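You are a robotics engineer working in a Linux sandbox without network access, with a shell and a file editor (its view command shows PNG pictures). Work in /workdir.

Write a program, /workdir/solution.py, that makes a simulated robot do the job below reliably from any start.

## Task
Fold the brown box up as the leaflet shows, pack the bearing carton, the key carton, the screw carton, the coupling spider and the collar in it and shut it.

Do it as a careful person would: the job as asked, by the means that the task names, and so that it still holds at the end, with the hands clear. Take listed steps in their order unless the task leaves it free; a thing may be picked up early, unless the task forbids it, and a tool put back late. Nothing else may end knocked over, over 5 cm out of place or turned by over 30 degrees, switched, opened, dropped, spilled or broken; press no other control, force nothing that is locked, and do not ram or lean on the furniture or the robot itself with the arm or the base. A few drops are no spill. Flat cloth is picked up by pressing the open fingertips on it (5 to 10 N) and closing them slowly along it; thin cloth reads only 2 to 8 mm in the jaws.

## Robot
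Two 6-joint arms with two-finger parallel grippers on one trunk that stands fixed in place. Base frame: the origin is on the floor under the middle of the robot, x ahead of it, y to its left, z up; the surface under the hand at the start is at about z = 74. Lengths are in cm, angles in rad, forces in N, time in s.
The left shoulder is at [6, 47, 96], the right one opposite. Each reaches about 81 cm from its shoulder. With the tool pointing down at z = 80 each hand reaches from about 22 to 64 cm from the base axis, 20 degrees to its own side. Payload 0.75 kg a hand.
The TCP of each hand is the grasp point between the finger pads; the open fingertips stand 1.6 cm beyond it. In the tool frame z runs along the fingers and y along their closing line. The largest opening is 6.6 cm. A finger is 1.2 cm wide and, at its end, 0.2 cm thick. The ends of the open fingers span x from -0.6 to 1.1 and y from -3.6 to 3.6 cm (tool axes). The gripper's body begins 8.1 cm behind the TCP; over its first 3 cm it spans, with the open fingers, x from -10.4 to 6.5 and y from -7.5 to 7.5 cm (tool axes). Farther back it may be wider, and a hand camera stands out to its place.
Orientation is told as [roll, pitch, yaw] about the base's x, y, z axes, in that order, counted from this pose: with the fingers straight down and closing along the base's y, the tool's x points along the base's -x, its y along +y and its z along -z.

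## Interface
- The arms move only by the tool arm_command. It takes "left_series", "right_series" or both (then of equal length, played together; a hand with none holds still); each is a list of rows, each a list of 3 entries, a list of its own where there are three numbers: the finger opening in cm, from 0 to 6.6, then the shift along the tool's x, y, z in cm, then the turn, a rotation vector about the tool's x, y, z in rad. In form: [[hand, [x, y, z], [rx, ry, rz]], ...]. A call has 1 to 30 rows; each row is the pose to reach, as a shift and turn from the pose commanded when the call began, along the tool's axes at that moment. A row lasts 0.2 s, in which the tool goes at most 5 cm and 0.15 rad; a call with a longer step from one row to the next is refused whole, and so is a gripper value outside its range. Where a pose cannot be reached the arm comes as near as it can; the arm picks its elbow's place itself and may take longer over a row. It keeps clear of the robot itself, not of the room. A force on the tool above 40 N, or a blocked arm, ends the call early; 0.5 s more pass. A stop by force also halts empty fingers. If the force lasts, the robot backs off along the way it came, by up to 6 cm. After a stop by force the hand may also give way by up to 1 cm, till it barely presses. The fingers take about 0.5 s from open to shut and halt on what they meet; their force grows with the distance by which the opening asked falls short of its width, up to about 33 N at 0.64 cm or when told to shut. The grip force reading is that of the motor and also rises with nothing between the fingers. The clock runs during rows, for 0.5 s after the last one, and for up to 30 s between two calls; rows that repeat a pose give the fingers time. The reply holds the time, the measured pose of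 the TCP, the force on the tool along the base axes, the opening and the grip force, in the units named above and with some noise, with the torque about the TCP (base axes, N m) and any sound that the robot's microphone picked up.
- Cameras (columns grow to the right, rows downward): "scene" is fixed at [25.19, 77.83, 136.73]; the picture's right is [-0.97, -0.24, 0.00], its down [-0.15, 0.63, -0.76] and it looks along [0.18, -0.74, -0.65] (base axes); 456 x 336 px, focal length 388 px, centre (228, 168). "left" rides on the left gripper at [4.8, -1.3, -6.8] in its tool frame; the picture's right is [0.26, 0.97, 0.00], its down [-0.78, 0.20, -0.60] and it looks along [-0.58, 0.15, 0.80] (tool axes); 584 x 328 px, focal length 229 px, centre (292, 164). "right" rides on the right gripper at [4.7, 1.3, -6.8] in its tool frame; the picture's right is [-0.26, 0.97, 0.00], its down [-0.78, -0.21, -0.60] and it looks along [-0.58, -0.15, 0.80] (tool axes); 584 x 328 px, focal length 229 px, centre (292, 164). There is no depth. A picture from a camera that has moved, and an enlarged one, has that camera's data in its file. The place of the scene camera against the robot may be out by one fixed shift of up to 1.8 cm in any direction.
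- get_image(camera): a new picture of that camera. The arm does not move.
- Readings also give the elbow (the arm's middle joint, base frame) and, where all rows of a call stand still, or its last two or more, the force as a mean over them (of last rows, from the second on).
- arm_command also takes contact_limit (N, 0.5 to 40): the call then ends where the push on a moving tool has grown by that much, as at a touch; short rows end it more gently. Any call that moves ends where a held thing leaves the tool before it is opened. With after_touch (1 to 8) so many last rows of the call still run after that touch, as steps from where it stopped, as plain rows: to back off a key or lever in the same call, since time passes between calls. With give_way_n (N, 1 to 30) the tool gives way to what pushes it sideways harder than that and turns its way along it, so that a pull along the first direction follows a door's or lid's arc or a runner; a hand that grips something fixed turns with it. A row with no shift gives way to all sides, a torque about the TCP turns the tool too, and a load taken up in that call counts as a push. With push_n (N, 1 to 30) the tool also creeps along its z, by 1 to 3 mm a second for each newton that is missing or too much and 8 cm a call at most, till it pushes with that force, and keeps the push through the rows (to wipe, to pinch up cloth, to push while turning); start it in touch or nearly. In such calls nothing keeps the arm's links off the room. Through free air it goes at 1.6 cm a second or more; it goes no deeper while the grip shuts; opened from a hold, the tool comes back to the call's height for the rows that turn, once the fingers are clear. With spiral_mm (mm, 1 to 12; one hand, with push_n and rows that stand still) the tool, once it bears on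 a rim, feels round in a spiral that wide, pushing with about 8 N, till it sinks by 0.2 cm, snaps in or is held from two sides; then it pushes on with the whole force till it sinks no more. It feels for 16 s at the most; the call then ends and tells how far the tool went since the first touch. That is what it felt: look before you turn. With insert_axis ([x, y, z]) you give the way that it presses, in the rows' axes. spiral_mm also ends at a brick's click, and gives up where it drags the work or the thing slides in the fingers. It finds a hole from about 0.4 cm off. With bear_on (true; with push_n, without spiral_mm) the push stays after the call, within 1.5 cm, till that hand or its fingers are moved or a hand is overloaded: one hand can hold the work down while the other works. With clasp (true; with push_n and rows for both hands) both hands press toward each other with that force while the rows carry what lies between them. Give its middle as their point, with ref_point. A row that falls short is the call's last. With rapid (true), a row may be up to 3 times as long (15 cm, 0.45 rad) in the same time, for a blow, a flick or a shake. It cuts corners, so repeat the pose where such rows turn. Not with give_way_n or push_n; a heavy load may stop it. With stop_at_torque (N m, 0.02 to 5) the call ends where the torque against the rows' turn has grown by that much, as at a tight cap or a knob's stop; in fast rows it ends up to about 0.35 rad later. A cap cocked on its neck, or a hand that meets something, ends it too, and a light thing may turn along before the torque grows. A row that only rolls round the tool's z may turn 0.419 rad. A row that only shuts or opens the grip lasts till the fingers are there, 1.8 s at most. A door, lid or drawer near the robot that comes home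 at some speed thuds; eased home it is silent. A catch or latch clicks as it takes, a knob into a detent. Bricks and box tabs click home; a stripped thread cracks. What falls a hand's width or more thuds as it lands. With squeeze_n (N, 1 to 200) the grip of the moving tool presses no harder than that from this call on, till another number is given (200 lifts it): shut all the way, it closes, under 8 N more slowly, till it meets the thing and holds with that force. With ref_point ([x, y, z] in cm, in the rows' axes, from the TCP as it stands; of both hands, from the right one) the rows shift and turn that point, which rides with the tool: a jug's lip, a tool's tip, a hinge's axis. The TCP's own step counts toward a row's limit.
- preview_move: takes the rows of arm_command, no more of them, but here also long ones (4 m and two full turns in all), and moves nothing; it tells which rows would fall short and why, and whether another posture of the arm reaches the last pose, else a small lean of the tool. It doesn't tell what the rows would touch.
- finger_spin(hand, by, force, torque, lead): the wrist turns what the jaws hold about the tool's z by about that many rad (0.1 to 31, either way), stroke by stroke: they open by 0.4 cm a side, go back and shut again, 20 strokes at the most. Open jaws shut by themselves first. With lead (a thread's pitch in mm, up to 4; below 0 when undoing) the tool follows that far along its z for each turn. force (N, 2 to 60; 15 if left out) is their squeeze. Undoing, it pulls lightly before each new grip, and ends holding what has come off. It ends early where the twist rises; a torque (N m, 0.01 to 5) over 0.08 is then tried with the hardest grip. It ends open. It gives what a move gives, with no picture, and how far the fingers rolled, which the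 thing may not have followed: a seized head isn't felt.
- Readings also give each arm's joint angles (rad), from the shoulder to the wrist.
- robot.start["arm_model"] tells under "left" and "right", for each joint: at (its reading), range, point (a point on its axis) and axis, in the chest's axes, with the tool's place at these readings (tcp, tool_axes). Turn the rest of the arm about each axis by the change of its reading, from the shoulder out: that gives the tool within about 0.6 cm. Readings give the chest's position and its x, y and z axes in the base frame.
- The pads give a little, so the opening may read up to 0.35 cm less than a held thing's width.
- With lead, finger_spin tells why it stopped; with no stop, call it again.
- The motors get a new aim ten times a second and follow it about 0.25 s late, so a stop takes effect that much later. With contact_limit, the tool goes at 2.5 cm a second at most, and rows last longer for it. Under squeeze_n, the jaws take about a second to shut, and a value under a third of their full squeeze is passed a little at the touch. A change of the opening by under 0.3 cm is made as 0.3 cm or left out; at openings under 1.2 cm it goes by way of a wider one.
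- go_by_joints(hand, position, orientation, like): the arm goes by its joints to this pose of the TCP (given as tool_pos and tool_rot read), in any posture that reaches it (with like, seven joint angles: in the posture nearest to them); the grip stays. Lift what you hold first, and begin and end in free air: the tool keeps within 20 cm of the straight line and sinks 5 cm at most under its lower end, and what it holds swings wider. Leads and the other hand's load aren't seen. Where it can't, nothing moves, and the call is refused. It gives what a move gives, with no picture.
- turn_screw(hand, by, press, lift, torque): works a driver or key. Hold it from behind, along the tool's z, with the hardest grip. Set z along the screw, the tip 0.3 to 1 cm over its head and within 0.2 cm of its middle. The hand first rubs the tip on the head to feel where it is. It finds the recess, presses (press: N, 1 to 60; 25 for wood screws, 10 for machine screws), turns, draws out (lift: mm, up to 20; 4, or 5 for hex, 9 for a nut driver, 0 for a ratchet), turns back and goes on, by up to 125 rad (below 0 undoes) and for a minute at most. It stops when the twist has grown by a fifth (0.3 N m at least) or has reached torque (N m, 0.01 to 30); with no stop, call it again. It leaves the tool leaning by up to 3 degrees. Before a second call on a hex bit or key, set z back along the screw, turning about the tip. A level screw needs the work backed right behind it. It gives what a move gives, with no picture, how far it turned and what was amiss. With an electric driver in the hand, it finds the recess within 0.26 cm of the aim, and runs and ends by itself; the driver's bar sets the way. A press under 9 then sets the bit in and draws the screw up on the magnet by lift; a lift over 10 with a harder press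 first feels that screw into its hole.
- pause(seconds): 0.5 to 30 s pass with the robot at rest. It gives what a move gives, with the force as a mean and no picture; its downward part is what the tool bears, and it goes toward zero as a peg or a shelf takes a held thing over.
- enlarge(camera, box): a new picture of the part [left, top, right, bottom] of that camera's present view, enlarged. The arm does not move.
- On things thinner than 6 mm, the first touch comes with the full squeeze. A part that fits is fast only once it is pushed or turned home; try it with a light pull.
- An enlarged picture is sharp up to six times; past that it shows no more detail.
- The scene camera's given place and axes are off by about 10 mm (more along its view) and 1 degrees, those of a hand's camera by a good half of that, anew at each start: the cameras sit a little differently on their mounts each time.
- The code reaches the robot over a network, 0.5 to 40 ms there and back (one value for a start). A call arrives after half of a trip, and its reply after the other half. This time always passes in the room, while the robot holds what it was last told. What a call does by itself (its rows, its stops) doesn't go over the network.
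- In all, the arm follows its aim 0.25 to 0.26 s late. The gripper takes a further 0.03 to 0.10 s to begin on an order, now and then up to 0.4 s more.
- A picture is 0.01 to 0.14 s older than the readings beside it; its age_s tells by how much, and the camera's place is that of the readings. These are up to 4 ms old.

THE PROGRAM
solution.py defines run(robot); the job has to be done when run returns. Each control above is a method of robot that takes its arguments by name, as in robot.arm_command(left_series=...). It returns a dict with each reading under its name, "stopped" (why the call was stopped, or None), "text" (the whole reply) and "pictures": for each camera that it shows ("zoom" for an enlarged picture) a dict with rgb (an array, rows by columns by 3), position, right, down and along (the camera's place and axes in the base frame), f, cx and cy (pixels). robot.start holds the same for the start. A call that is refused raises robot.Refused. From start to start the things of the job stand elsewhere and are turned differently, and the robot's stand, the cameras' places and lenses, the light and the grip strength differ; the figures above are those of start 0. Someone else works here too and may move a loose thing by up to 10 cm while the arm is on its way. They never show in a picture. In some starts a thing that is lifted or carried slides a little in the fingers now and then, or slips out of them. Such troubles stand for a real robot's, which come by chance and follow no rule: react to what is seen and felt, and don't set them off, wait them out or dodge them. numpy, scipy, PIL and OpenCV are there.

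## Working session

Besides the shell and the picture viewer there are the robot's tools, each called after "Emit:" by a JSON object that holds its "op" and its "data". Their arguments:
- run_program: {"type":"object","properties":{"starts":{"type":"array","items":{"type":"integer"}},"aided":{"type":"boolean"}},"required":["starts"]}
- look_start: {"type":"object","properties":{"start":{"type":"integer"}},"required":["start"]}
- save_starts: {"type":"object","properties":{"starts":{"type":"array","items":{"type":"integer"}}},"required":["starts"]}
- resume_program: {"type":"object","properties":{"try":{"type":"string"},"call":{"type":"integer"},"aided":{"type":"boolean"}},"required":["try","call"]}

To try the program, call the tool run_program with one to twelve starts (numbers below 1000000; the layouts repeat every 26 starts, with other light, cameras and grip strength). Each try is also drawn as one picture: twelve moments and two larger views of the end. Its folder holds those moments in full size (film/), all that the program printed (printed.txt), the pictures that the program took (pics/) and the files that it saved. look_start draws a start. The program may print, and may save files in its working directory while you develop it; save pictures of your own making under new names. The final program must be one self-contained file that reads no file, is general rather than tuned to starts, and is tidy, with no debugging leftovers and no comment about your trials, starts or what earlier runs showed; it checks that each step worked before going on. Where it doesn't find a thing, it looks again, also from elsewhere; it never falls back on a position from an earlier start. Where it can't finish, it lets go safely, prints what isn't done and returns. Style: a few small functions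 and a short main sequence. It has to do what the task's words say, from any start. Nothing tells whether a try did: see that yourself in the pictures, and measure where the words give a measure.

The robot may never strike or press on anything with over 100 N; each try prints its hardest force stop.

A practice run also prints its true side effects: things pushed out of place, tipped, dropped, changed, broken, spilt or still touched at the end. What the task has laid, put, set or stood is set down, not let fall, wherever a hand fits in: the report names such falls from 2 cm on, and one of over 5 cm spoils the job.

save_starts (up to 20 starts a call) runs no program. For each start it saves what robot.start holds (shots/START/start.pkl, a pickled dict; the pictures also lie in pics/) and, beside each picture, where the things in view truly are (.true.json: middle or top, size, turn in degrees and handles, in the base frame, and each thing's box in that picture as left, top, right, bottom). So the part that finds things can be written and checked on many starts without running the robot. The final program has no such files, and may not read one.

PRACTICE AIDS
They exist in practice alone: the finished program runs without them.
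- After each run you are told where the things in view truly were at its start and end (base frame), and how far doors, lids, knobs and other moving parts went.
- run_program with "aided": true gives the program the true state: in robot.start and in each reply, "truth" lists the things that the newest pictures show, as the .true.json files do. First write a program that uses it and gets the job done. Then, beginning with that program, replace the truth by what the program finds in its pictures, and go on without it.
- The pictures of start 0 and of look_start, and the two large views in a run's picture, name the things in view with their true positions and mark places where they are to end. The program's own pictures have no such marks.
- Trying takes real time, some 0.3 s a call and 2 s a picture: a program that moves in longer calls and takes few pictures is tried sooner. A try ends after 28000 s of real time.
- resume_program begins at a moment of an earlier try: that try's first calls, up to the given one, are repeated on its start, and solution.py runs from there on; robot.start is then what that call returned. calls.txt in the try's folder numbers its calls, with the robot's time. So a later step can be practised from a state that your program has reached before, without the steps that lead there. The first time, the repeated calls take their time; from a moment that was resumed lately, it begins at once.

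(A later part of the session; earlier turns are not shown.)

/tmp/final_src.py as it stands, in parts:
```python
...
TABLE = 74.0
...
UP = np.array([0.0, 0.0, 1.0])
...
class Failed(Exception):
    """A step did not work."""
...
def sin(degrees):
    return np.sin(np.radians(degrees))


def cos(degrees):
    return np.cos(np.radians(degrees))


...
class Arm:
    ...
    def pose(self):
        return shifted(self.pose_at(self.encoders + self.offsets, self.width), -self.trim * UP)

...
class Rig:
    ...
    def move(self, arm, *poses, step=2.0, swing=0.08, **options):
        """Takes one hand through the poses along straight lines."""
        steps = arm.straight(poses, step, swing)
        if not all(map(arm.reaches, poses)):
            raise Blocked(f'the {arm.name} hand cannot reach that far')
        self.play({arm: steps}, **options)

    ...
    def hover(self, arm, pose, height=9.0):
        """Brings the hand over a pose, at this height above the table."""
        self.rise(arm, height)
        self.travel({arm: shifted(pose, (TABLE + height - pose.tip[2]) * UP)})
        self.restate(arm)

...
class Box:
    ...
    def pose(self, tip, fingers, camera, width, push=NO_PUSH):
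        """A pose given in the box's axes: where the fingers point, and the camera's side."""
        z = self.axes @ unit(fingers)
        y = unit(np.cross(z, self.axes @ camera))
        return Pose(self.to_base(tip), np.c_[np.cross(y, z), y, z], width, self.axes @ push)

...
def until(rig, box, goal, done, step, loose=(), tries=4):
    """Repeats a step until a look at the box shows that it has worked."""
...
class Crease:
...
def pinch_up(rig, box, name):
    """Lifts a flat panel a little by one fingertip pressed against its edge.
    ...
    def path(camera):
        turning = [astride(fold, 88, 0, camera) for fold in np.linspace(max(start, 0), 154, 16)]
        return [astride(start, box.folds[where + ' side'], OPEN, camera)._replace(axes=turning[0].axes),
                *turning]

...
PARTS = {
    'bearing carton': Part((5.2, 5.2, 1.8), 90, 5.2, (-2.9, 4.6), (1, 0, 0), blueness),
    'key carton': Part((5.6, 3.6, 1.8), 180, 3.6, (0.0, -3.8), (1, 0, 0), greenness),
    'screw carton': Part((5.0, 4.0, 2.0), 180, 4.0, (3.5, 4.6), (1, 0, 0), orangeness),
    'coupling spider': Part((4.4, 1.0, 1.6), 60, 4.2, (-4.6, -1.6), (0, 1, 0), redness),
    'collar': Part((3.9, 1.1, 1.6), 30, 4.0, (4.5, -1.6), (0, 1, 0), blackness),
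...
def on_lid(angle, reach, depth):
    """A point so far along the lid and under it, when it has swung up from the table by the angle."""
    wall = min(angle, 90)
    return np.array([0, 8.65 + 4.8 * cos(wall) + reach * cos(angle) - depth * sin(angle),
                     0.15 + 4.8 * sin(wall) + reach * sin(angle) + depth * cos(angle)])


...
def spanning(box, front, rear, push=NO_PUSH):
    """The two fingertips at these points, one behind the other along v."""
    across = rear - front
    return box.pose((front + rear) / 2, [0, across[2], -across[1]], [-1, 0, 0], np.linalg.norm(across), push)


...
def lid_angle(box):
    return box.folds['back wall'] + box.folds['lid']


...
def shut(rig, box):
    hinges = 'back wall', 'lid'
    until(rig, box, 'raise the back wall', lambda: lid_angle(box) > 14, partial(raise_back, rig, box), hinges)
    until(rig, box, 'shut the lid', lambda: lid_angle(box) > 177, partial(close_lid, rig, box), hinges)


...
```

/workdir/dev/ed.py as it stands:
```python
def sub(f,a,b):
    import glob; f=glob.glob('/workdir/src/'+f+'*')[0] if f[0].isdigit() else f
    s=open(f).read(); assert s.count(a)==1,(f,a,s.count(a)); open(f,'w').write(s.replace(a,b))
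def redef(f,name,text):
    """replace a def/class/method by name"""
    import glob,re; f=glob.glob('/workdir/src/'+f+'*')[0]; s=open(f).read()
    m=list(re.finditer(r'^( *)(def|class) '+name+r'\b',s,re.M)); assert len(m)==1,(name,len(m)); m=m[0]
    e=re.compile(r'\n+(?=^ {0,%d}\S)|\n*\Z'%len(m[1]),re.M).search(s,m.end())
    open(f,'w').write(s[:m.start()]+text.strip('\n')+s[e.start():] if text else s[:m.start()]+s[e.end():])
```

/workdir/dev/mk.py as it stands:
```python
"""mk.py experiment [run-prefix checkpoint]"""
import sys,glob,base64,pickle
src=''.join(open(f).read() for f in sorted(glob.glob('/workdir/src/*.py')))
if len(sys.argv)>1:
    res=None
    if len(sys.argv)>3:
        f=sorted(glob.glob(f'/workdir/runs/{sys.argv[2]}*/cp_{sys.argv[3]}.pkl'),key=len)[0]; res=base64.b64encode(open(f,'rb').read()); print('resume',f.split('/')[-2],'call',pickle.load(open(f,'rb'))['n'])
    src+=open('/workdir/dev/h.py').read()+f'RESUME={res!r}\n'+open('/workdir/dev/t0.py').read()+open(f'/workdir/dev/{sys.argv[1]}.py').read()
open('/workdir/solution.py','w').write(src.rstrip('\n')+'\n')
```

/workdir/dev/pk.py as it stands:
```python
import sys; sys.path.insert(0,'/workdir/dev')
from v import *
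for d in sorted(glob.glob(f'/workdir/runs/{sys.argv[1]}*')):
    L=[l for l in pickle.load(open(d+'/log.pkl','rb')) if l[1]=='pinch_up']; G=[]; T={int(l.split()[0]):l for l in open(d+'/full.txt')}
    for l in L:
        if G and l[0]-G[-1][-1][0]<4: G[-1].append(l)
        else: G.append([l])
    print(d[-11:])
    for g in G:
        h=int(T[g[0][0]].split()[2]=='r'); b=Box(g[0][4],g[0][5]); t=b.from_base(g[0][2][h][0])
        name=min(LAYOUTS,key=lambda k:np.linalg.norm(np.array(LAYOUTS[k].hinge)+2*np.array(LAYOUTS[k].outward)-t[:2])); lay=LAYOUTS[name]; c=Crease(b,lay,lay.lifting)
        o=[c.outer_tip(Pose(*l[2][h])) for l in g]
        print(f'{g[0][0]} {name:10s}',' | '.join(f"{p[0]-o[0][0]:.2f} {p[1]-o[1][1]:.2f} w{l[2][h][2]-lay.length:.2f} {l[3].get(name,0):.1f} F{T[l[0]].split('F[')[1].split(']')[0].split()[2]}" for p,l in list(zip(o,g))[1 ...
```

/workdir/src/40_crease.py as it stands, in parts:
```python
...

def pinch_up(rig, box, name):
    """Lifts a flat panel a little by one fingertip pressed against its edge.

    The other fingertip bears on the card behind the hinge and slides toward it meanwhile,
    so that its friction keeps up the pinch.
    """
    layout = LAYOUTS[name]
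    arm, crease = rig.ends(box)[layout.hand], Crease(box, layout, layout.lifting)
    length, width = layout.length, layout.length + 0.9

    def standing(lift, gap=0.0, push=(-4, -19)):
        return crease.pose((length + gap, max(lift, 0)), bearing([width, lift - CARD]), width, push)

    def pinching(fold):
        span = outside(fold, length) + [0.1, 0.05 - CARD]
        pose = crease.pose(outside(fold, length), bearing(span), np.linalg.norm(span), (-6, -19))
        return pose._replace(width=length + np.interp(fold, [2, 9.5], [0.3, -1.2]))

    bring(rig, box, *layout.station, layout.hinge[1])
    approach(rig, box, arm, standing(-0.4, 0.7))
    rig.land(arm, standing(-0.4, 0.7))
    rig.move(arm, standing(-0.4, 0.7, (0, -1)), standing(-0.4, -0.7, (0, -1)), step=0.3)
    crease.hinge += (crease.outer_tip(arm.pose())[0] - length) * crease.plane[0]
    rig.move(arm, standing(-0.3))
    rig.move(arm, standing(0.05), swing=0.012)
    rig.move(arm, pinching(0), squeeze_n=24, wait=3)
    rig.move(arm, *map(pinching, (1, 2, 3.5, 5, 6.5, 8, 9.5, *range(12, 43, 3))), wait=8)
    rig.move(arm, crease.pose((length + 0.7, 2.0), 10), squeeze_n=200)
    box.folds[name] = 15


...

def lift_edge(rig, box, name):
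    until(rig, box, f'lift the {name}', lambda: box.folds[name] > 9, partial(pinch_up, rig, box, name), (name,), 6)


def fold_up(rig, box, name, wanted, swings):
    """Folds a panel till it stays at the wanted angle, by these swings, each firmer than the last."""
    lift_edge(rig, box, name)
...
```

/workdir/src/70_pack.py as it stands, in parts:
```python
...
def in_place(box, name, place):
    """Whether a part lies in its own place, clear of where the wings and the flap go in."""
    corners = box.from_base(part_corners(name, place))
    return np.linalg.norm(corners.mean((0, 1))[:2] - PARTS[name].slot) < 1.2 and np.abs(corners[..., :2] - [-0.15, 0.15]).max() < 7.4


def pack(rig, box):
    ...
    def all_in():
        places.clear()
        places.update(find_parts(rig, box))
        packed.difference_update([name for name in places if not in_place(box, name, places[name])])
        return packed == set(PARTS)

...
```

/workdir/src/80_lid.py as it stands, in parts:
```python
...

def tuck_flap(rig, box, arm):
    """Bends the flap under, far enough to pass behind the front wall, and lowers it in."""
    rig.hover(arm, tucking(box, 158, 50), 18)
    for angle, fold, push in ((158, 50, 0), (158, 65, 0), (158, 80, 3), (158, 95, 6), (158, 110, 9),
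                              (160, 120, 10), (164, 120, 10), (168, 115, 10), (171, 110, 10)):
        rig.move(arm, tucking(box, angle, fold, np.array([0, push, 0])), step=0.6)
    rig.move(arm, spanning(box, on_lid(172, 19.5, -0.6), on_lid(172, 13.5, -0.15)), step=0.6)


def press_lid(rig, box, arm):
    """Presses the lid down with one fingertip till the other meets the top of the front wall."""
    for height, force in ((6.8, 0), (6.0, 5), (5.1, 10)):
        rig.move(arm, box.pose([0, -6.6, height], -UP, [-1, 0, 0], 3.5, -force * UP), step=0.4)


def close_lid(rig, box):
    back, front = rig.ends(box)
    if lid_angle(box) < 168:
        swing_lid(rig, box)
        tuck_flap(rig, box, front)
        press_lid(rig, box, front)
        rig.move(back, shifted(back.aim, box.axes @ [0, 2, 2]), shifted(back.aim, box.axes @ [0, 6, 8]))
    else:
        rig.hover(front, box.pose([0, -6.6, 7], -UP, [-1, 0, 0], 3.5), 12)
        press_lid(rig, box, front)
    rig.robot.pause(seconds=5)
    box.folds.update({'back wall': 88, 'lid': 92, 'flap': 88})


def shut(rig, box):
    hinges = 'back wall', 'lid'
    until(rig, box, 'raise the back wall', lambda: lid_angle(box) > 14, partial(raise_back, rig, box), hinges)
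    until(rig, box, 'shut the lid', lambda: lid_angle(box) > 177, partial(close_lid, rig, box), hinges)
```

```bash
cd /workdir; cat > /tmp/e.py <<'E'
import sys,re; sys.path.insert(0,'dev')
from ed import *
redef('80','tucking','''
def tucking(box, angle, fold, reach, push):
    """One fingertip on the lid near its end and the other so far along the flap."""
    on_flap = on_lid(angle, 16.3 + reach * cos(fold) + 0.15 * sin(fold), reach * sin(fold) - 0.15 * cos(fold))
    return spanning(box, on_flap, on_lid(angle, 13.5, -0.15), np.array([0, push, 0]))
''')
redef('80','tuck_flap','''
def tuck_flap(rig, box, arm):
    """Bends the flap under, far enough to pass behind the front wall, and lowers it in."""
    start = np.clip(lid_angle(box) - 1, 158, 165)
    rig.hover(arm, tucking(box, start, 50, 3, 0), 18)
    for fold, push in ((50, 0), (65, 0), (80, 3), (95, 6), (110, 9), (120, 10)):
        rig.move(arm, tucking(box, start + 0.2 * push, fold, 3, push), step=0.6)
    for stage in ((168, 117, 3, 10), (171, 112, 3, 10), (174, 108, 2.4, 8), (175, 100, 1.8, 4)):
        rig.move(arm, tucking(box, *stage), step=0.5)
    rig.move(arm, spanning(box, on_lid(174, 19.5, -0.6), on_lid(174, 13.5, -0.15)), step=0.6)
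''')
sub('80',"""3.5, -force * UP), step=0.4)
""","""3.5, -force * UP), step=0.4)
        if arm.pose().tip[2] > TABLE + height + 0.5:
            raise Failed('the lid does not go down')
""")
sub('80',"lid_angle(box) < 168","lid_angle(box) < 171")
sub('80',"""lambda: lid_angle(box) > 177, partial(close_lid, rig, box), hinges)""","""lambda: lid_angle(box) > 174 and box.folds['flap'] > 80,
          partial(close_lid, rig, box), hinges)""")
E
python /tmp/e.py; python dev/pk.py 078
```

```text
/078_start1
129 near side  -0.02 0.00 w0.89 0.0 F22 | 0.01 -0.01 w0.93 0.0 F22 | -0.14 -0.01 w0.34 0.0 F16 | -1.36 3.05 w-0.27 39.4 F25
206 far side   -0.01 0.00 w0.74 0.3 F32 | -0.02 -0.02 w0.87 0.3 F23
223 far side   -0.01 0.00 w0.77 0.0 F24 | -0.01 -0.03 w0.83 0.0 F22
240 far side   0.00 0.00 w0.77 -0.0 F25 | -0.01 -0.03 w0.81 0.0 F21 | -0.02 -0.03 w0.37 -0.0 F27 | -1.92 2.45 w-1.54 0.1 F22
274 far side   0.02 0.00 w0.79 0.2 F29 | -0.00 -0.03 w0.87 0.2 F22 | -0.02 -0.01 w0.34 -0.0 F30 | -1.24 3.21 w-0.40 40.7 F27
333 inner wall -0.01 0.00 w0.90 -0.0 F23 | -0.01 -0.00 w0.90 -0.0 F20 | -0.00 -0.01 w0.39 -0.0 F13 | -1.97 2.11 w-1.53 3.4 F21
349 inner wall -0.00 0.00 w0.92 5.2 F24 | -0.02 -0.01 w0.92 5.0 F20 | -0.05 0.00 w0.37 5.1 F12 | -1.16 2.97 w-0.12 44.7 F26
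556 far wing   -0.02 0.00 w0.82 0.5 F23 | -0.02 0.01 w0.92 0.5 F18 | 0.01 0.00 w0.35 0.3 F30 | -1.03 2.64 w-0.43 40.8 F28
615 near wing  -0.12 0.00 w0.86 0.4 F18 | -0.09 -0.04 w0.92 0.4 F23 | -0.14 -0.03 w0.35 0.5 F15 | -1.13 2.54 w-0.40 40.6 F26
656 flap       0.01 0.00 w0.93 0.3 F25 | -0.19 -0.01 w0.91 0.3 F22 | -0.25 -0.01 w0.32 0.4 F15 | -1.22 2.54 w-0.27 40.3 F26
078_start13
128 near side  -0.02 0.00 w0.84 0.1 F23 | -0.04 0.01 w0.85 0.2 F26 | -0.07 0.00 w0.41 -0.0 F18 | -1.36 3.08 w-0.29 39.6 F27
205 far side   0.04 0.00 w0.80 0.4 F27 | 0.05 -0.00 w0.83 0.4 F22 | -0.06 -0.02 w0.31 0.2 F28 | -1.61 2.63 w-0.99 7.8 F2 | -2.09 2.39 w-1.33 7.8 F22
223 far side   0.03 0.00 w0.88 7.8 F26 | 0.01 0.00 w0.93 7.8 F21 | -0.07 -0.04 w0.30 7.6 F28 | -1.41 3.05 w-0.45 48.8 F24
282 inner wall -0.12 0.00 w0.88 -0.0 F16 | -0.13 -0.02 w0.88 -0.0 F18 | -0.24 0.01 w0.28 -0.2 F12 | -1.59 2.09 w-1.41 0.6 F17
298 inner wall -0.00 0.00 w0.91 0.2 F18 | 0.00 -0.01 w0.92 0.2 F20 | -0.03 -0.00 w0.38 -0.3 F13 | -1.12 2.91 w-0.45 39.7 F27
505 far wing   0.02 0.00 w0.85 0.3 F22 | 0.01 0.00 w0.90 0.3 F20 | -0.08 0.00 w0.30 0.6 F29 | -1.02 1.37 w-1.03 0.2 F2 | -1.82 1.95 w-1.42 0.6 F29
541 far wing   0.02 0.00 w0.84 0.9 F22 | 0.02 0.02 w0.89 0.9 F19 | -0.02 0.00 w0.28 0.8 F29 | -1.27 1.95 w-1.13 5.9 F3 | -1.73 2.01 w-1.31 5.9 F27
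577 far wing   0.01 0.00 w0.86 6.4 F23 | 0.01 0.01 w0.88 6.5 F20 | -0.06 0.01 w0.31 6.5 F26 | -1.09 2.61 w-0.49 48.8 F30
672 near wing  -0.04 0.00 w0.88 0.6 F20 | -0.06 -0.02 w0.90 0.6 F25 | -0.15 -0.00 w0.33 0.5 F18 | -1.14 2.59 w-0.40 40.5 F27
731 flap       0.02 0.00 w0.93 0.6 F24 | 0.04 -0.03 w0.93 0.6 F22 | -0.06 -0.01 w0.34 0.6 F14 | -1.01 2.53 w-0.26 41.0 F26
078_start20
111 near side  -0.18 0.00 w0.90 0.0 F22 | -0.25 -0.00 w0.91 0.0 F22 | -0.46 -0.02 w0.32 0.1 F17 | -2.24 2.39 w-1.42 4.4 F21
145 near side  0.00 0.00 w0.90 5.6 F19 | -0.00 -0.02 w0.93 5.7 F22 | -0.03 -0.02 w0.39 5.8 F18 | -1.42 3.01 w-0.43 46.5 F25
222 far side   -0.00 0.00 w0.86 0.2 F28 | -0.02 0.01 w0.91 0.2 F21 | -0.03 -0.02 w0.32 0.2 F27 | -1.39 3.12 w-0.31 40.2 F25
263 inner wall 0.05 0.00 w0.92 -0.0 F24 | 0.03 0.01 w0.92 -0.0 F20 | -0.09 0.00 w0.35 -0.2 F14 | -1.23 2.99 w-0.13 38.8 F26
488 far wing   -0.06 0.00 w0.90 0.5 F17 | -0.06 -0.01 w0.90 0.5 F18 | -0.11 -0.01 w0.34 0.4 F27 | -1.81 1.97 w-1.50 11.5 F22
522 far wing   -0.07 0.00 w0.90 11.6 F20 | -0.10 0.00 w0.90 12.1 F18 | -0.14 -0.02 w0.34 11.8 F27 | -1.25 2.64 w-0.56 54.3 F30
599 near wing  0.00 0.00 w0.86 0.7 F22 | 0.03 -0.02 w0.90 0.7 F22 | -0.21 -0.02 w0.30 0.6 F16 | -1.20 2.55 w-0.43 40.4 F25
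640 flap       -0.14 0.00 w0.86 1.0 F17 | -0.14 -0.02 w0.91 0.9 F21 | -0.39 0.01 w0.30 0.8 F15 | -1.39 2.57 w-0.30 40.5 F26
```

```bash
cd /workdir; grep pinch_up runs/078_start1/full.txt | sed -n '1,25p' | cut -c1-100;  grep pinch_up runs/078_start13/full.txt | sed -n '20,25p;32,38p' | cut -c1-120
```

```text
129 pinch_up r e[-0.7 0.2 -0.0] F[-6 -6 6] w5.81 g1 
130 pinch_up r e[0.0 0.2 -0.0] F[1 4 22] w5.74 g0 
131 pinch_up r e[0.0 0.2 -0.1] F[-4 -1 22] w5.78 g0 
132 pinch_up r e[0.3 0.0 -0.0] F[0 4 16] w5.19 g0 
133 pinch_up r e[0.1 -0.0 -0.1] F[-8 -2 25] w4.58 g20 ns=39
134 pinch_up r e[-0.1 0.1 -0.2] F[4 6 -3] w6.59 g0 ns=16 @40.9 -7.2 -0.9
206 pinch_up r e[0.7 -0.4 -0.0] F[8 5 -0] w5.81 g0 
207 pinch_up r e[0.1 -0.4 0.0] F[-4 -6 32] w5.59 g0 
208 pinch_up r e[0.0 -0.4 -0.0] F[4 0 23] w5.72 g0 
209 pinch_up r e[-0.4 -0.4 0.1] F[-1 -2 2] w5.53 g0  stopped in row 4 (right hand): the force on the
223 pinch_up r e[0.5 -0.3 -0.0] F[8 5 -1] w5.74 g1 
224 pinch_up r e[0.1 -0.3 -0.0] F[-4 -6 24] w5.62 g0 
225 pinch_up r e[0.0 -0.4 -0.1] F[6 1 22] w5.68 g0 
226 pinch_up r e[-0.6 -0.4 0.1] F[-3 -2 6] w6.10 g0 @33.2 -8.2 0.2 stopped in row 4 (right hand): th
240 pinch_up r e[0.6 -0.3 0.0] F[8 5 -1] w5.74 g0 
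241 pinch_up r e[0.1 -0.4 0.0] F[-4 -7 25] w5.62 g0 
242 pinch_up r e[0.0 -0.4 -0.0] F[6 2 21] w5.66 g0 
243 pinch_up r e[-0.2 -0.4 0.0] F[-4 -5 27] w5.22 g2 
244 pinch_up r e[-0.2 -0.3 -0.3] F[4 0 22] w3.31 g0 @32.9 -8.1 -0.3
245 pinch_up r e[0.0 0.0 -0.1] F[-3 -4 1] w6.59 g0 @32.0 -8.0 -1.5
274 pinch_up r e[0.7 -0.4 -0.0] F[10 6 -1] w5.79 g1 
275 pinch_up r e[0.1 -0.4 -0.0] F[-7 -10 29] w5.64 g0 
276 pinch_up r e[0.0 -0.3 -0.1] F[5 1 22] w5.72 g0 
277 pinch_up r e[-0.1 -0.4 0.0] F[-6 -10 30] w5.19 g0 
278 pinch_up r e[0.1 -0.3 0.1] F[2 -4 27] w4.45 g18 fs=41
282 pinch_up r e[0.3 -0.6 0.0] F[-2 -5 4] w5.31 g0 
283 pinch_up r e[0.3 0.1 -0.0] F[2 0 16] w5.26 g0 
284 pinch_up r e[0.3 0.1 -0.1] F[-1 -3 18] w5.26 g0 
285 pinch_up r e[0.2 0.3 0.0] F[5 1 12] w4.66 g0 @33.8 -6.9 -0.5
286 pinch_up r e[0.2 0.0 -0.4] F[1 -7 17] w2.97 g0 
287 pinch_up r e[0.1 0.2 0.1] F[2 4 -3] w6.60 g0 @33.5 -5.3 -0.2
505 pinch_up l e[0.5 0.4 -0.0] F[7 -2 -0] w5.00 g0 
506 pinch_up l e[0.0 0.4 -0.0] F[4 0 22] w4.95 g0 
507 pinch_up l e[0.0 0.4 -0.1] F[6 -1 20] w5.00 g1 
508 pinch_up l e[-0.2 0.4 -0.0] F[-4 7 29] w4.40 g0 
509 pinch_up l e[0.1 0.4 -0.7] F[-1 2 2] w3.07 g0  stopped in row 13 (left hand): the held thing left the tool; the comm
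511 pinch_up l e[-0.3 0.3 -0.4] F[-4 6 29] w2.68 g0 @34.3 -7.0 1.3
512 pinch_up l e[-0.2 -0.1 -0.1] F[-4 4 2] w6.60 g0 @33.7 -7.4 3.3
```

```bash
cd /workdir; ls runs/077_start4; grep -n -A22 "    def pinching" runs/077_start4/solution.py | grep -E "interp|pinching|width=" | cut -c1-170;  python dev/pk.py 077 | awk '{print $1,$2,$3,$(NF-8),$(NF-6),$(NF-2),$(NF-1)}' 2>/dev/null; python dev/pk.py 077 | grep '|' | awk '{printf "%s %s %s %s %s; ", $2,$3,$18,$(NF-2),$(NF-1)}'
```

```text
calls.txt
cp_cal.pkl
cp_ears.pkl
cp_front.pkl
cp_sides.pkl
cp_wings.pkl
film
film.png
full.txt
log.pkl
out.txt
pics
pics.pkl
printed.txt
solution.py
876:    def pinching(fold):
879-        return pose._replace(width=length - min(0.3 * fold, 1.2))
888-    rig.move(arm, pinching(0), squeeze_n=24, wait=3)
889-    rig.move(arm, *map(pinching, (1, 2, 3, 4, *range(6, 43, 3))), wait=8)
near side w0.05 w-0.27 39.5; far side w0.17 w-0.42 40.4; inner wall w0.19 w-0.20 39.7; far wing w0.06 w-1.47 0.2; far wing w0.08 w-0.56 43.4; near wing w0.08 w-0.40 40.5; flap -0.03 0.3 w-0.35 40.6; near side w0.05 w-1.40 0.1; near side w0.00 w-0.36 40.2; far side w0.14 w-0.32 40.2; inner wall w0.06 w-0.31 39.4; far wing w-0.01 w-1.22 6.5; far wing w0.04 w-0.49 48.6; near wing w0.11 w-0.40 40.8; flap 0.02 0.8 w-0.31 40.3; near side w0.03 w-0.26 39.2; far side w0.18 w-0.45 41.0; inner wall w0.21 w-0.13 39.3; far wing w0.15 w-1.55 5.4; far wing w0.23 w-0.47 47.0; near wing w0.12 w-0.40 41.3; flap -0.13 0.5 w-0.27 40.8; 
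```

```bash
cd /workdir; cat > /tmp/e.py <<'E'
import sys,re; sys.path.insert(0,'dev')
from ed import *
sub('40',"length + np.interp(fold, [2, 9.5], [0.3, -1.2]))","length - min(0.3 * fold, 1.2))")
sub('40',"(1, 2, 3.5, 5, 6.5, 8, 9.5, *range(12, 43, 3))","(1, 2, 3, 4, *range(6, 43, 3))")
sub('40',"def pinch_up(rig, box, name):","def pinch_up(rig, box, name, force):")
sub('40',"push=(-4, -19)","push=(-4, -force)"); sub('40',"(-6, -19)","(-6, -force)")
redef('40','lift_edge','''
def lift_edge(rig, box, name):
    forces = [19, 17, 21, 14] * 3
    until(rig, box, f'lift the {name}', lambda: box.folds[name] > 9,
          lambda: pinch_up(rig, box, name, forces.pop(0)), (name,), len(forces))
''')
sub('70',"""        packed.difference_update([name for name in places if not in_place(box, name, places[name])])
""","""        for name, place in places.items():
            (packed.add if in_place(box, name, place) else packed.discard)(name)
""")
E
python /tmp/e.py; grep -hE "slide_nearer" runs/078_start20/full.txt | sed -n 4,9p | cut -c1-150;  grep -hE "carry|put_in" runs/078_start20/full.txt | head -5| cut -c1-150; grep -h -E "heard|left the tool" runs/078*/full.txt | cut -d' ' -f2 | sort | uniq -c
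```

```text
770 slide_nearer l e[-0.3 -0.2 -0.1] F[6 -7 11] w2.55 g0 
805 slide_nearer l e[-0.0 0.2 0.3] F[4 -1 1] w6.60 g0 
808 slide_nearer r e[-0.1 -0.1 -0.3] F[0 -0 1] w2.60 g0 
809 slide_nearer r e[-0.7 -0.4 -2.0] F[2 4 14] w2.60 g0 
810 slide_nearer r e[-1.3 -0.5 -2.0] F[5 6 1] w2.58 g0 
821 slide_nearer r e[-0.0 0.0 0.2] F[4 2 1] w6.60 g0 
726 carry l e[-0.2 0.0 -0.3] F[-4 10 -1] w5.15 g16 
728 put_in l e[-0.2 0.0 -0.2] F[1 -0 2] w5.15 g17 
729 put_in l e[-0.2 0.0 -0.1] F[-2 2 5] w5.15 g16 
730 put_in l e[-0.1 -0.0 -0.2] F[0 0 1] w5.95 g0 
749 carry r e[6.6 -2.2 -0.6] F[5 8 -2] w3.71 g17 
      3 pinch_up
      3 seat_front
```

```bash
cd /workdir; python dev/mk.py t7 077_start46 wings && timeout 900 python dev/mock.py 20 41.5 | tail -4; python dev/mk.py t7; cat > sum <<'E'
#!/bin/bash
# short digest of a run
p=${1:-$(ls runs | tail -1 | cut -c1-3)}
for d in runs/$p*; do echo "== $d $(grep CHECK $d/out.txt | cut -d' ' -f3 | tr '\n' ' ')"
grep -E 'LOOK.*[a-z] -?[0-9]+/' $d/out.txt | sed -e 's/ trim .*//' -e 's/.* err [^ ]* [^ ]* [^ ]* //' -e 's/ [nf]fe .* [nf]be .*//' -e 's/?//g' | tr '\n' ','; echo
grep -E 'While|   at |PARTS .|FAIL|LOOK 0.[0-8]|Error|File' $d/out.txt | sed -e 's/While trying to //' -e 's/"pick_up:c,p=[^"]*", //' -e 's/ (the readings.*//' -e 's/the force on the tool passed its limit//' -e 's/ trim .*//' | cut -c1-170 | head -${2:-14}
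grep -E 'SLIDE|PUT' $d/out.txt | awk '{printf "%s %s %s %s; ", $2=="PUT"?"":"slide",$3,$2=="PUT"?$6:$4,$2=="PUT"?$7:$5}'; echo; done
E
chmod +x sum
```

```text
resume 077_start46 call 663
   at 1004 ['close_lid:press_lid(rig, box, front)', "press_lid:raise Failed('the lid does not go down')"]
While trying to shut the lid: the lid does not go down
   at 1042 ['close_lid:press_lid(rig, box, front)', "press_lid:raise Failed('the lid does not go down')"]
FAILED could not shut the lid ['run', 'trial', 's_lid', 'shut', 'until']
```

Emit:
{"op": "run_program", "data": {"starts": [0,2,3,4,5,6], "aided": true}}

```text
start 0: the program ran to its end; ended at 2483 s after 1221 calls; force stops 0; side effects: none; picture: runs/079_start0/film.png
truly, at the start (base frame, cm): brown box middle [36.3, 5.6, 74.1], turned 20.0 degrees; bearing carton middle [54.1, 31.9, 74.9], turned 115.0 degrees; brown box inside top [36.2, 5.8, 74.3], turned 20.0 degrees; key carton middle [57.5, 21.7, 74.9], turned -161.0 degrees; screw carton middle [57.4, 11.8, 75.0], turned -88.0 degrees; coupling spider middle [56.2, -9.9, 74.8], turned -112.0 degrees; collar middle [60.3, 4.9, 74.8], turned 147.0 degrees; brown box left front ear middle [30.4, -8.6, 74.1], turned to -0.0 degrees (shut 90.0, open 0.0); brown box wall top middle [41.1, -7.3, 74.1], turned to -0.0 degrees (shut 90.0, open 0.0); brown box inner wall middle [42.1, -9.9, 74.1], turned to 0.0 degrees (shut 90.0, open 0.0); brown box front wall middle [40.2, -4.8, 74.1], turned to -0.0 degrees (shut 90.0, open 0.0); brown box right lid wing middle [37.6, 29.5, 74.1], turned to 0.0 degrees (shut 90.0, open 0.0); brown box right back ear middle [42.3, 19.6, 74.1], turned to 0.0 degrees (shut 90.0, open 0.0); brown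 box left side middle [26.4, 1.9, 74.1], turned to 0.0 degrees (shut 90.0, open 0.0); brown box lid middle [28.7, 25.9, 74.1], turned to 0.0 degrees (shut 90.0, open 0.0); brown box back wall middle [32.4, 16.0, 74.1], turned to -0.0 degrees (shut 90.0, open 0.0)
truly, at the end (base frame, cm): brown box wall top middle [34.0, -14.0, 78.9], turned to 90.9 degrees (shut 90.0, open 0.0); brown box front wall middle [34.0, -14.3, 76.6], turned to 89.4 degrees (shut 90.0, open 0.0); brown box lid flap middle [34.0, -13.2, 76.9], turned to 86.6 degrees (shut 90.0, open 0.0); brown box inner wall middle [34.0, -13.6, 76.6], turned to 88.2 degrees (shut 90.0, open 0.0); brown box lid middle [33.8, -4.9, 78.9], turned to 93.0 degrees (shut 90.0, open 0.0); brown box left lid wing middle [26.1, -5.4, 77.0], turned to 89.4 degrees (shut 90.0, open 0.0); brown box left side middle [25.7, -5.8, 76.6], turned to 89.3 degrees (shut 90.0, open 0.0); brown box back wall middle [33.7, 3.1, 76.6], turned to 87.4 degrees (shut 90.0, open 0.0); brown box right side middle [42.0, -5.4, 76.6], turned to 89.9 degrees (shut 90.0, open 0.0); yellow hex key middle [30.5, 56.5, 80.0], turned -90.0 degrees; key block middle [30.5, 56.5, 76.1], turned -90.0 degrees; small drill bush middle [39.8, 56.0, 75.7], turned -90.0 degrees; small drill bush middle [44.9, 56.0, 75.7], turned -90.0 degrees; large drill bush middle [50.0, 56.0, 75.7], turned -90.0 degrees
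truly, parts that move: brown box left front ear turns from 90 (shut) to 0 (open) degrees: -0 at the start, -61.1 to 152.5 on the way, 89.6 at the end; brown box wall top turns from 90 (shut) to 0 (open) degrees: -0 at the start, -0 to 97.4 on the way, 90.9 at the end; brown box inner wall turns from 90 (shut) to 0 (open) degrees: 0 at the start, 0 to 110.2 on the way, 88.2 at the end; brown box front wall turns from 90 (shut) to 0 (open) degrees: -0 at the start, -0.3 to 90.6 on the way, 89.4 at the end; brown box right lid wing turns from 90 (shut) to 0 (open) degrees: 0 at the start, 0 to 163.5 on the way, 96.5 at the end; brown box right back ear turns from 90 (shut) to 0 (open) degrees: 0 at the start, -74 to 152.9 on the way, 89.4 at the end; brown box left side turns from 90 (shut) to 0 (open) degrees: 0 at the start, 0 to 155.4 on the way, 89.3 at the end; brown box lid turns from 90 (shut) to 0 (open) degrees: 0 at the start, -1.5 to 93 on the way, 93 at the end

start 2: the program ran to its end; ended at 1806 s after 888 calls; force stops 0; side effects: none; picture: runs/079_start2/film.png
truly, at the start (base frame, cm): brown box middle [34.4, -11.4, 74.1], turned 13.0 degrees; bearing carton middle [55.2, 10.7, 74.9], turned -59.0 degrees; brown box inside top [34.3, -11.2, 74.3], turned 13.0 degrees; key carton middle [57.1, -1.5, 74.9], turned 0.0 degrees; screw carton middle [58.9, 20.6, 75.0], turned 54.0 degrees; coupling spider middle [55.0, -14.7, 74.8], turned -100.0 degrees; collar middle [60.6, -22.2, 74.8], turned 92.0 degrees; brown box lid middle [29.6, 9.7, 74.1], turned to 0.0 degrees (shut 90.0, open 0.0); brown box right lid wing middle [38.8, 12.1, 74.1], turned to 0.0 degrees (shut 90.0, open 0.0); brown box left side middle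 [24.1, -13.7, 74.1], turned to 0.0 degrees (shut 90.0, open 0.0); brown box lid flap middle [27.3, 19.5, 74.1], turned to 0.0 degrees (shut 90.0, open 0.0); brown box front wall middle [36.8, -22.2, 74.1], turned to -0.0 degrees (shut 90.0, open 0.0); brown box left front ear middle [26.6, -24.7, 74.1], turned to -0.0 degrees (shut 90.0, open 0.0); brown box back wall middle [31.9, -0.6, 74.1], turned to -0.0 degrees (shut 90.0, open 0.0); brown box wall top middle [37.5, -24.8, 74.1], turned to -0.0 degrees (shut 90.0, open 0.0); brown box left lid wing middle [20.2, 7.9, 74.1], turned to 0.0 degrees (shut 90.0, open 0.0)
truly, at the end (base frame, cm): brown box wall top middle [32.8, -14.5, 79.0], turned to 89.8 degrees (shut 90.0, open 0.0); brown box front wall middle [32.8, -14.8, 76.6], turned to 89.4 degrees (shut 90.0, open 0.0); brown box inner wall middle [32.8, -14.1, 76.6], turned to 89.3 degrees (shut 90.0, open 0.0); brown box lid flap middle [32.8, -13.6, 76.4], turned to 85.1 degrees (shut 90.0, open 0.0); yellow hex key middle [30.5, 41.5, 80.0], turned -90.0 degrees; brown box lid middle [32.8, -5.4, 78.7], turned to 94.5 degrees (shut 90.0, open 0.0); brown box left side middle [24.6, -6.1, 76.6], turned to 89.6 degrees (shut 90.0, open 0.0); brown box left lid wing middle [25.1, -5.6, 76.8], turned to 89.0 degrees (shut 90.0, open 0.0); brown box back wall middle [32.8, 2.7, 76.6], turned to 87.5 degrees (shut 90.0, open 0.0); key block middle [30.5, 41.5, 76.1], turned -90.0 degrees; brown box right side middle [41.0, -6.1, 76.6], turned to 89.6 degrees (shut 90.0, open 0.0); small drill bush middle [39.8, 41.0, 75.7], turned -90.0 degrees; small drill bush middle [44.9, 41.0, 75.7], turned -90.0 degrees; rest button middle [42.4, 46.0, 75.5],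 turned -90.0 degrees; large drill bush middle [50.0, 41.0, 75.7], turned -90.0 degrees; bush block middle [47.5, 43.5, 74.6], turned -90.0 degrees
truly, parts that move: brown box lid turns from 90 (shut) to 0 (open) degrees: 0 at the start, -1.6 to 94.6 on the way, 94.5 at the end; brown box right lid wing turns from 90 (shut) to 0 (open) degrees: 0 at the start, 0 to 161 on the way, 93.9 at the end; brown box left side turns from 90 (shut) to 0 (open) degrees: 0 at the start, 0 to 157.2 on the way, 89.6 at the end; brown box lid flap turns from 90 (shut) to 0 (open) degrees: 0 at the start, 0 to 119.7 on the way, 85.1 at the end; brown box front wall turns from 90 (shut) to 0 (open) degrees: -0 at the start, -0.2 to 90.6 on the way, 89.4 at the end; brown box left front ear turns from 90 (shut) to 0 (open) degrees: -0 at the start, -67 to 153.7 on the way, 89.6 at the end; brown box back wall turns from 90 (shut) to 0 (open) degrees: -0 at the start, -3.5 to 90.5 on the way, 87.5 at the end; brown box wall top turns from 90 (shut) to 0 (open) degrees: -0 at the start, -0.3 to 97.1 on the way, 89.8 at the end

start 3: the program ran to its end; ended at 2282 s after 1138 calls; force stops 0; side effects: none; picture: runs/079_start3/film.png
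truly, at the start (base frame, cm): brown box middle [34.3, 1.8, 74.1], turned 24.0 degrees; bearing carton middle [56.3, 25.7, 74.9], turned 40.0 degrees; brown box inside top [34.2, 1.9, 74.3], turned 24.0 degrees; key carton middle [57.1, 3.4, 74.9], turned -174.0 degrees; screw carton middle [57.5, -4.3, 75.0], turned -83.0 degrees; coupling spider middle [51.8, -23.8, 74.8], turned 151.0 degrees; collar middle [55.8, -15.4, 74.8], turned 30.0 degrees; brown box back wall middle [29.8, 11.9, 74.1], turned to -0.0 degrees (shut 90.0, open 0.0); brown box right back ear middle [39.5, 16.1, 74.1], turned to 0.0 degrees (shut 90.0, open 0.0); brown box right side middle [44.0, 6.0, 74.1], turned to 0.0 degrees (shut 90.0, open 0.0); brown box left back ear middle [20.2, 7.7, 74.1], turned to 0.0 degrees (shut 90.0, open 0.0); brown box lid middle [25.6, 21.6, 74.1], turned to -0.0 degrees (shut 90.0, open 0.0); brown box left side middle [24.6, -2.4, 74.1], turned to 0.0 degrees (shut 90.0, open 0.0); brown box right lid wing middle [34.3, 25.7, 74.1], turned to 0.0 degrees (shut 90.0, open 0.0); brown box left front ear middle [29.1, -12.7, 74.1], turned to -0.0 degrees (shut 90.0, open 0.0); brown box left lid wing middle [16.7, 18.1, 74.1], turned to 0.0 degrees (shut 90.0, open 0.0)
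truly, at the end (base frame, cm): brown box wall top middle [32.0, -13.4, 79.0], turned to 90.0 degrees (shut 90.0, open 0.0); brown box front wall middle [32.0, -13.7, 76.6], turned to 89.4 degrees (shut 90.0, open 0.0); yellow hex key middle [30.5, 41.5, 80.0], turned -90.0 degrees; brown box inner wall middle [32.0, -13.0, 76.6], turned to 89.1 degrees (shut 90.0, open 0.0); brown box lid flap middle [32.0, -12.5, 76.7], turned to 86.2 degrees (shut 90.0, open 0.0); brown box lid middle [31.8, -4.3, 78.8], turned to 93.4 degrees (shut 90.0, open 0.0); brown box left lid wing middle [24.0, -4.8, 77.0], turned to 88.0 degrees (shut 90.0, open 0.0); brown box left side middle [23.6, -5.2, 76.6], turned to 89.4 degrees (shut 90.0, open 0.0); key block middle [30.5, 41.5, 76.1], turned -90.0 degrees; brown box back wall middle [31.6, 3.7, 76.6], turned to 87.4 degrees (shut 90.0, open 0.0); brown box right side middle [39.9, -4.8, 76.6], turned to 89.5 degrees (shut 90.0, open 0.0); small drill bush middle [39.8, 41.0, 75.7], turned -90.0 degrees; small drill bush middle [44.9, 41.0, 75.7], turned -90.0 degrees; rest button middle [42.4, 46.0, 75.5], turned -90.0 degrees; large drill bush middle [50.0, 41.0, 75.7], turned -90.0 degrees; bush block middle [47.5, 43.5, 74.6], turned -90.0 degrees
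truly, parts that move: brown box back wall turns from 90 (shut) to 0 (open) degrees: -0 at the start, -2.7 to 90.5 on the way, 87.4 at the end; brown box right back ear turns from 90 (shut) to 0 (open) degrees: 0 at the start, -75.7 to 152.2 on the way, 89.4 at the end; brown box right side turns from 90 (shut) to 0 (open) degrees: 0 at the start, 0 to 160 on the way, 89.5 at the end; brown box left back ear turns from 90 (shut) to 0 (open) degrees: 0 at the start, -66.6 to 154 on the way, 89.6 at the end; brown box lid turns from 90 (shut) to 0 (open) degrees: -0 at the start, -1.1 to 93.4 on the way, 93.4 at the end; brown box left side turns from 90 (shut) to 0 (open) degrees: 0 at the start, 0 to 157.1 on the way, 89.4 at the end; brown box right lid wing turns from 90 (shut) to 0 (open) degrees: 0 at the start, 0 to 160.4 on the way, 94.6 at the end; brown box left front ear turns from 90 (shut) to 0 (open) degrees: -0 at the start, -66.7 to 153.2 on the way, 89.6 at the end

start 4: the program ran to its end; ended at 2511 s after 1285 calls; force stops 0; side effects: none; picture: runs/079_start4/film.png
truly, at the start (base frame, cm): brown box middle [39.3, -7.5, 74.1], turned 14.0 degrees; bearing carton middle [51.0, 17.0, 74.9], turned 77.0 degrees; brown box inside top [39.3, -7.4, 74.3], turned 14.0 degrees; key carton middle [61.3, -8.3, 74.9], turned -106.0 degrees; screw carton middle [55.6, 5.9, 75.0], turned -74.0 degrees; coupling spider middle [60.2, -20.5, 74.8], turned 64.0 degrees; collar middle [60.5, -30.6, 74.8], turned 117.0 degrees; yellow hex key middle [30.5, 31.5, 80.0], turned -90.0 degrees; brown box lid middle [33.9, 13.4, 74.1], turned to 0.0 degrees (shut 90.0, open 0.0); brown box left lid wing middle [24.6, 11.3, 74.1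], turned to 0.0 degrees (shut 90.0, open 0.0); brown box back wall middle [36.6, 3.2, 74.1], turned to -0.0 degrees (shut 90.0, open 0.0); brown box lid flap middle [31.4, 23.2, 74.1], turned to 0.0 degrees (shut 90.0, open 0.0); brown box right lid wing middle [43.1, 16.1, 74.1], turned to 0.0 degrees (shut 90.0, open 0.0); brown box left back ear middle [26.4, 0.5, 74.1], turned to 0.0 degrees (shut 90.0, open 0.0); brown box left front ear middle [31.9, -21.1, 74.1], turned to -0.0 degrees (shut 90.0, open 0.0); brown box left side middle [29.1, -10.2, 74.1], turned to 0.0 degrees (shut 90.0, open 0.0)
truly, at the end (base frame, cm): brown box middle [32.6, -4.9, 74.1], turned 2.0 degrees; bearing carton middle [29.4, -0.5, 75.2], turned 3.0 degrees; brown box inside top [32.6, -4.7, 74.3], turned 2.0 degrees; key carton middle [32.7, -8.7, 75.2], turned -88.0 degrees; screw carton middle [35.7, 0.0, 75.3], turned -87.0 degrees; coupling spider middle [28.1, -6.9, 75.1], turned -115.0 degrees; collar middle [37.1, -6.6, 75.1], turned -58.0 degrees; brown box wall top middle [32.9, -13.2, 78.9], turned to 90.9 degrees (shut 90.0, open 0.0); brown box inner wall middle [32.9, -12.9, 76.6], turned to 88.3 degrees (shut 90.0, open 0.0); brown box front wall middle [32.9, -13.6, 76.6], turned to 89.4 degrees (shut 90.0, open 0.0); yellow hex key middle [30.5, 31.5, 80.0], turned -90.0 degrees; brown box left side middle [24.4, -5.2, 76.6], turned to 89.3 degrees (shut 90.0, open 0.0); brown box right side middle [40.7, -4.6, 76.6], turned to 89.8 degrees (shut 90.0, open 0.0); brown box left back ear middle [26.8, 3.3, 76.6], turned to 88.0 degrees (shut 90.0, open 0.0); brown box right back ear middle [37.7, 3.7, 76.6], turned to 87.7 degrees (shut 90.0, open 0.0); star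 knob middle [30.0, 42.2, 75.1], turned -90.0 degrees
truly, parts that move: brown box lid turns from 90 (shut) to 0 (open) degrees: 0 at the start, -0.3 to 1.8 on the way, -0 at the end; brown box left lid wing turns from 90 (shut) to 0 (open) degrees: 0 at the start, 0 to 155.9 on the way, 92.7 at the end; brown box back wall turns from 90 (shut) to 0 (open) degrees: -0 at the start, -1.6 to 0.6 on the way, 0 at the end; brown box lid flap turns from 90 (shut) to 0 (open) degrees: 0 at the start, 0 to 107.4 on the way, 62.3 at the end; brown box right lid wing turns from 90 (shut) to 0 (open) degrees: 0 at the start, 0 to 161.1 on the way, 95.8 at the end; brown box left back ear turns from 90 (shut) to 0 (open) degrees: 0 at the start, -49.5 to 154.2 on the way, 88 at the end; brown box left front ear turns from 90 (shut) to 0 (open) degrees: -0 at the start, -49.5 to 153.4 on the way, 89.6 at the end; brown box left side turns from 90 (shut) to 0 (open) degrees: 0 at the start, 0 to 152 on the way, 89.3 at the end

start 5: the program ran to its end; ended at 1995 s after 999 calls; force stops 0; side effects: none; picture: runs/079_start5/film.png
truly, at the start (base frame, cm): brown box middle [35.7, -12.9, 74.1], turned 28.0 degrees; bearing carton middle [56.3, 21.9, 74.9], turned 86.0 degrees; brown box inside top [35.7, -12.8, 74.3], turned 28.0 degrees; key carton middle [58.8, -2.1, 74.9], turned 73.0 degrees; screw carton middle [61.4, -21.0, 75.0], turned 91.0 degrees; coupling spider middle [48.6, 13.2, 74.8], turned 135.0 degrees; collar middle [60.0, -13.4, 74.8], turned -90.0 degrees; brown box right lid wing middle [34.0, 10.9, 74.1], turned to 0.0 degrees (shut 90.0, open 0.0); brown box lid middle [25.7, 6.2, 74.1], turned to -0.0 degrees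 (shut 90.0, open 0.0); brown box front wall middle [40.9, -22.7, 74.1], turned to -0.0 degrees (shut 90.0, open 0.0); brown box right back ear middle [39.9, 1.7, 74.1], turned to 0.0 degrees (shut 90.0, open 0.0); brown box lid flap middle [21.0, 15.2, 74.1], turned to 0.0 degrees (shut 90.0, open 0.0); brown box wall top middle [42.2, -25.2, 74.1], turned to 0.0 degrees (shut 90.0, open 0.0); brown box left front ear middle [31.6, -27.8, 74.1], turned to -0.0 degrees (shut 90.0, open 0.0); brown box inner wall middle [43.4, -27.5, 74.1], turned to 0.0 degrees (shut 90.0, open 0.0); brown box left side middle [26.4, -17.8, 74.1], turned to 0.0 degrees (shut 90.0, open 0.0)
truly, at the end (base frame, cm): brown box middle [33.4, -5.4, 74.1], turned 3.0 degrees; bearing carton middle [30.4, -0.9, 75.2], turned 3.0 degrees; brown box inside top [33.4, -5.2, 74.3], turned 3.0 degrees; key carton middle [33.6, -9.1, 75.2], turned 93.0 degrees; screw carton middle [61.4, -21.0, 75.0], turned 91.0 degrees; coupling spider middle [29.0, -6.9, 75.1], turned -41.0 degrees; collar middle [38.1, -6.9, 75.1], turned -82.0 degrees; yellow hex key middle [30.5, 41.5, 80.0], turned -90.0 degrees; key block middle [30.5, 41.5, 76.1], turned -90.0 degrees; small drill bush middle [39.8, 41.0, 75.7], turned -90.0 degrees; star knob middle [30.0, 52.2, 75.1], turned -90.0 degrees; rest button middle [42.4, 46.0, 75.5], turned -90.0 degrees; small drill bush middle [44.9, 41.0, 75.7], turned -90.0 degrees; spacer sleeve middle [37.5, 55.5, 76.1], turned -90.0 degrees; brown box wall top middle [33.9, -13.7, 79.0], turned to 90.2 degrees (shut 90.0, open 0.0); rest button middle [47.5, 46.0, 75.5], turned -90.0 degrees
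truly, parts that move: brown box right lid wing turns from 90 (shut) to 0 (open) degrees: 0 at the start, 0 to 163.6 on the way, 97.3 at the end; brown box lid turns from 90 (shut) to 0 (open) degrees: -0 at the start, -0.3 to 2.6 on the way, -0.3 at the end; brown box front wall turns from 90 (shut) to 0 (open) degrees: -0 at the start, -0.2 to 90.5 on the way, 89.4 at the end; brown box right back ear turns from 90 (shut) to 0 (open) degrees: 0 at the start, -75.2 to 152.6 on the way, 87.1 at the end; brown box lid flap turns from 90 (shut) to 0 (open) degrees: 0 at the start, 0 to 113.2 on the way, 65.7 at the end; brown box wall top turns from 90 (shut) to 0 (open) degrees: 0 at the start, 0 to 97.5 on the way, 90.2 at the end; brown box left front ear turns from 90 (shut) to 0 (open) degrees: -0 at the start, -60.1 to 153.9 on the way, 89.6 at the end; brown box inner wall turns from 90 (shut) to 0 (open) degrees: 0 at the start, 0 to 110.3 on the way, 89 at the end

start 6: the program ran to its end; ended at 1913 s after 953 calls; force stops 0; side effects: none; picture: runs/079_start6/film.png
truly, at the start (base frame, cm): brown box middle [42.2, -0.7, 74.1], turned 3.0 degrees; bearing carton middle [61.6, 16.3, 74.9], turned 44.0 degrees; brown box inside top [42.2, -0.5, 74.3], turned 3.0 degrees; key carton middle [59.5, 4.9, 74.9], turned -103.0 degrees; screw carton middle [61.3, -8.9, 75.0], turned -30.0 degrees; coupling spider middle [66.7, -26.3, 74.8], turned -161.0 degrees; collar middle [59.5, -18.1, 74.8], turned -173.0 degrees; brown box inner wall middle [43.0, -17.2, 74.1], turned to 0.0 degrees (shut 90.0, open 0.0); brown box wall top middle [42.9, -14.5, 74.1], turned to -0.0 degrees (shut 90.0, open 0.0); brown box front wall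 middle [42.8, -11.8, 74.1], turned to -0.0 degrees (shut 90.0, open 0.0); brown box left front ear middle [32.2, -12.5, 74.1], turned to -0.0 degrees (shut 90.0, open 0.0); brown box right front ear middle [53.3, -11.4, 74.1], turned to -0.0 degrees (shut 90.0, open 0.0); bush plate middle [35.0, 75.5, 75.9], turned -90.0 degrees; spacer sleeve middle [42.5, 62.0, 76.1], turned -90.0 degrees; star knob middle [35.0, 60.0, 75.1], turned -90.0 degrees; centre locator middle [45.5, 74.5, 75.3], turned -90.0 degrees
truly, at the end (base frame, cm): brown box wall top middle [33.9, -13.5, 79.0], turned to 90.3 degrees (shut 90.0, open 0.0); brown box front wall middle [33.9, -13.8, 76.6], turned to 89.4 degrees (shut 90.0, open 0.0); brown box inner wall middle [33.9, -13.1, 76.6], turned to 88.9 degrees (shut 90.0, open 0.0); brown box lid flap middle [33.8, -12.7, 76.8], turned to 86.3 degrees (shut 90.0, open 0.0); yellow hex key middle [35.5, 41.5, 80.0], turned -90.0 degrees; brown box lid middle [33.6, -4.4, 78.8], turned to 93.3 degrees (shut 90.0, open 0.0); brown box left lid wing middle [25.9, -5.0, 77.0], turned to 89.9 degrees (shut 90.0, open 0.0); brown box left side middle [25.4, -5.4, 76.6], turned to 89.4 degrees (shut 90.0, open 0.0); brown box back wall middle [33.3, 3.6, 76.6], turned to 87.4 degrees (shut 90.0, open 0.0); key block middle [35.5, 41.5, 76.1], turned -90.0 degrees; brown box right side middle [41.8, -4.9, 76.6], turned to 89.7 degrees (shut 90.0, open 0.0); small drill bush middle [44.8, 41.0, 75.7], turned -90.0 degrees; small drill bush middle [49.9, 41.0, 75.7], turned -90.0 degrees; rest button middle [47.4, 46.0, 75.5], turned -90.0 degrees; star knob middle [35.0, 52.2, 75.1], turned -90.0 degrees; large drill bush middle [55.0, 41.0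, 75.7], turned -90.0 degrees
truly, parts that move: brown box inner wall turns from 90 (shut) to 0 (open) degrees: 0 at the start, 0 to 109 on the way, 88.9 at the end; brown box wall top turns from 90 (shut) to 0 (open) degrees: -0 at the start, -0.2 to 97.3 on the way, 90.3 at the end; brown box front wall turns from 90 (shut) to 0 (open) degrees: -0 at the start, -0.2 to 90.6 on the way, 89.4 at the end; brown box left front ear turns from 90 (shut) to 0 (open) degrees: -0 at the start, -63.1 to 153.3 on the way, 89.6 at the end; brown box right front ear turns from 90 (shut) to 0 (open) degrees: -0 at the start, -75.1 to 153.4 on the way, 89.6 at the end; brown box lid flap turns from 90 (shut) to 0 (open) degrees: 0 at the start, 0 to 126.3 on the way, 86.3 at the end; brown box left side turns from 90 (shut) to 0 (open) degrees: 0 at the start, 0 to 156 on the way, 89.4 at the end; brown box left back ear turns from 90 (shut) to 0 (open) degrees: 0 at the start, -63.1 to 153.2 on the way, 89.4 at the end
```

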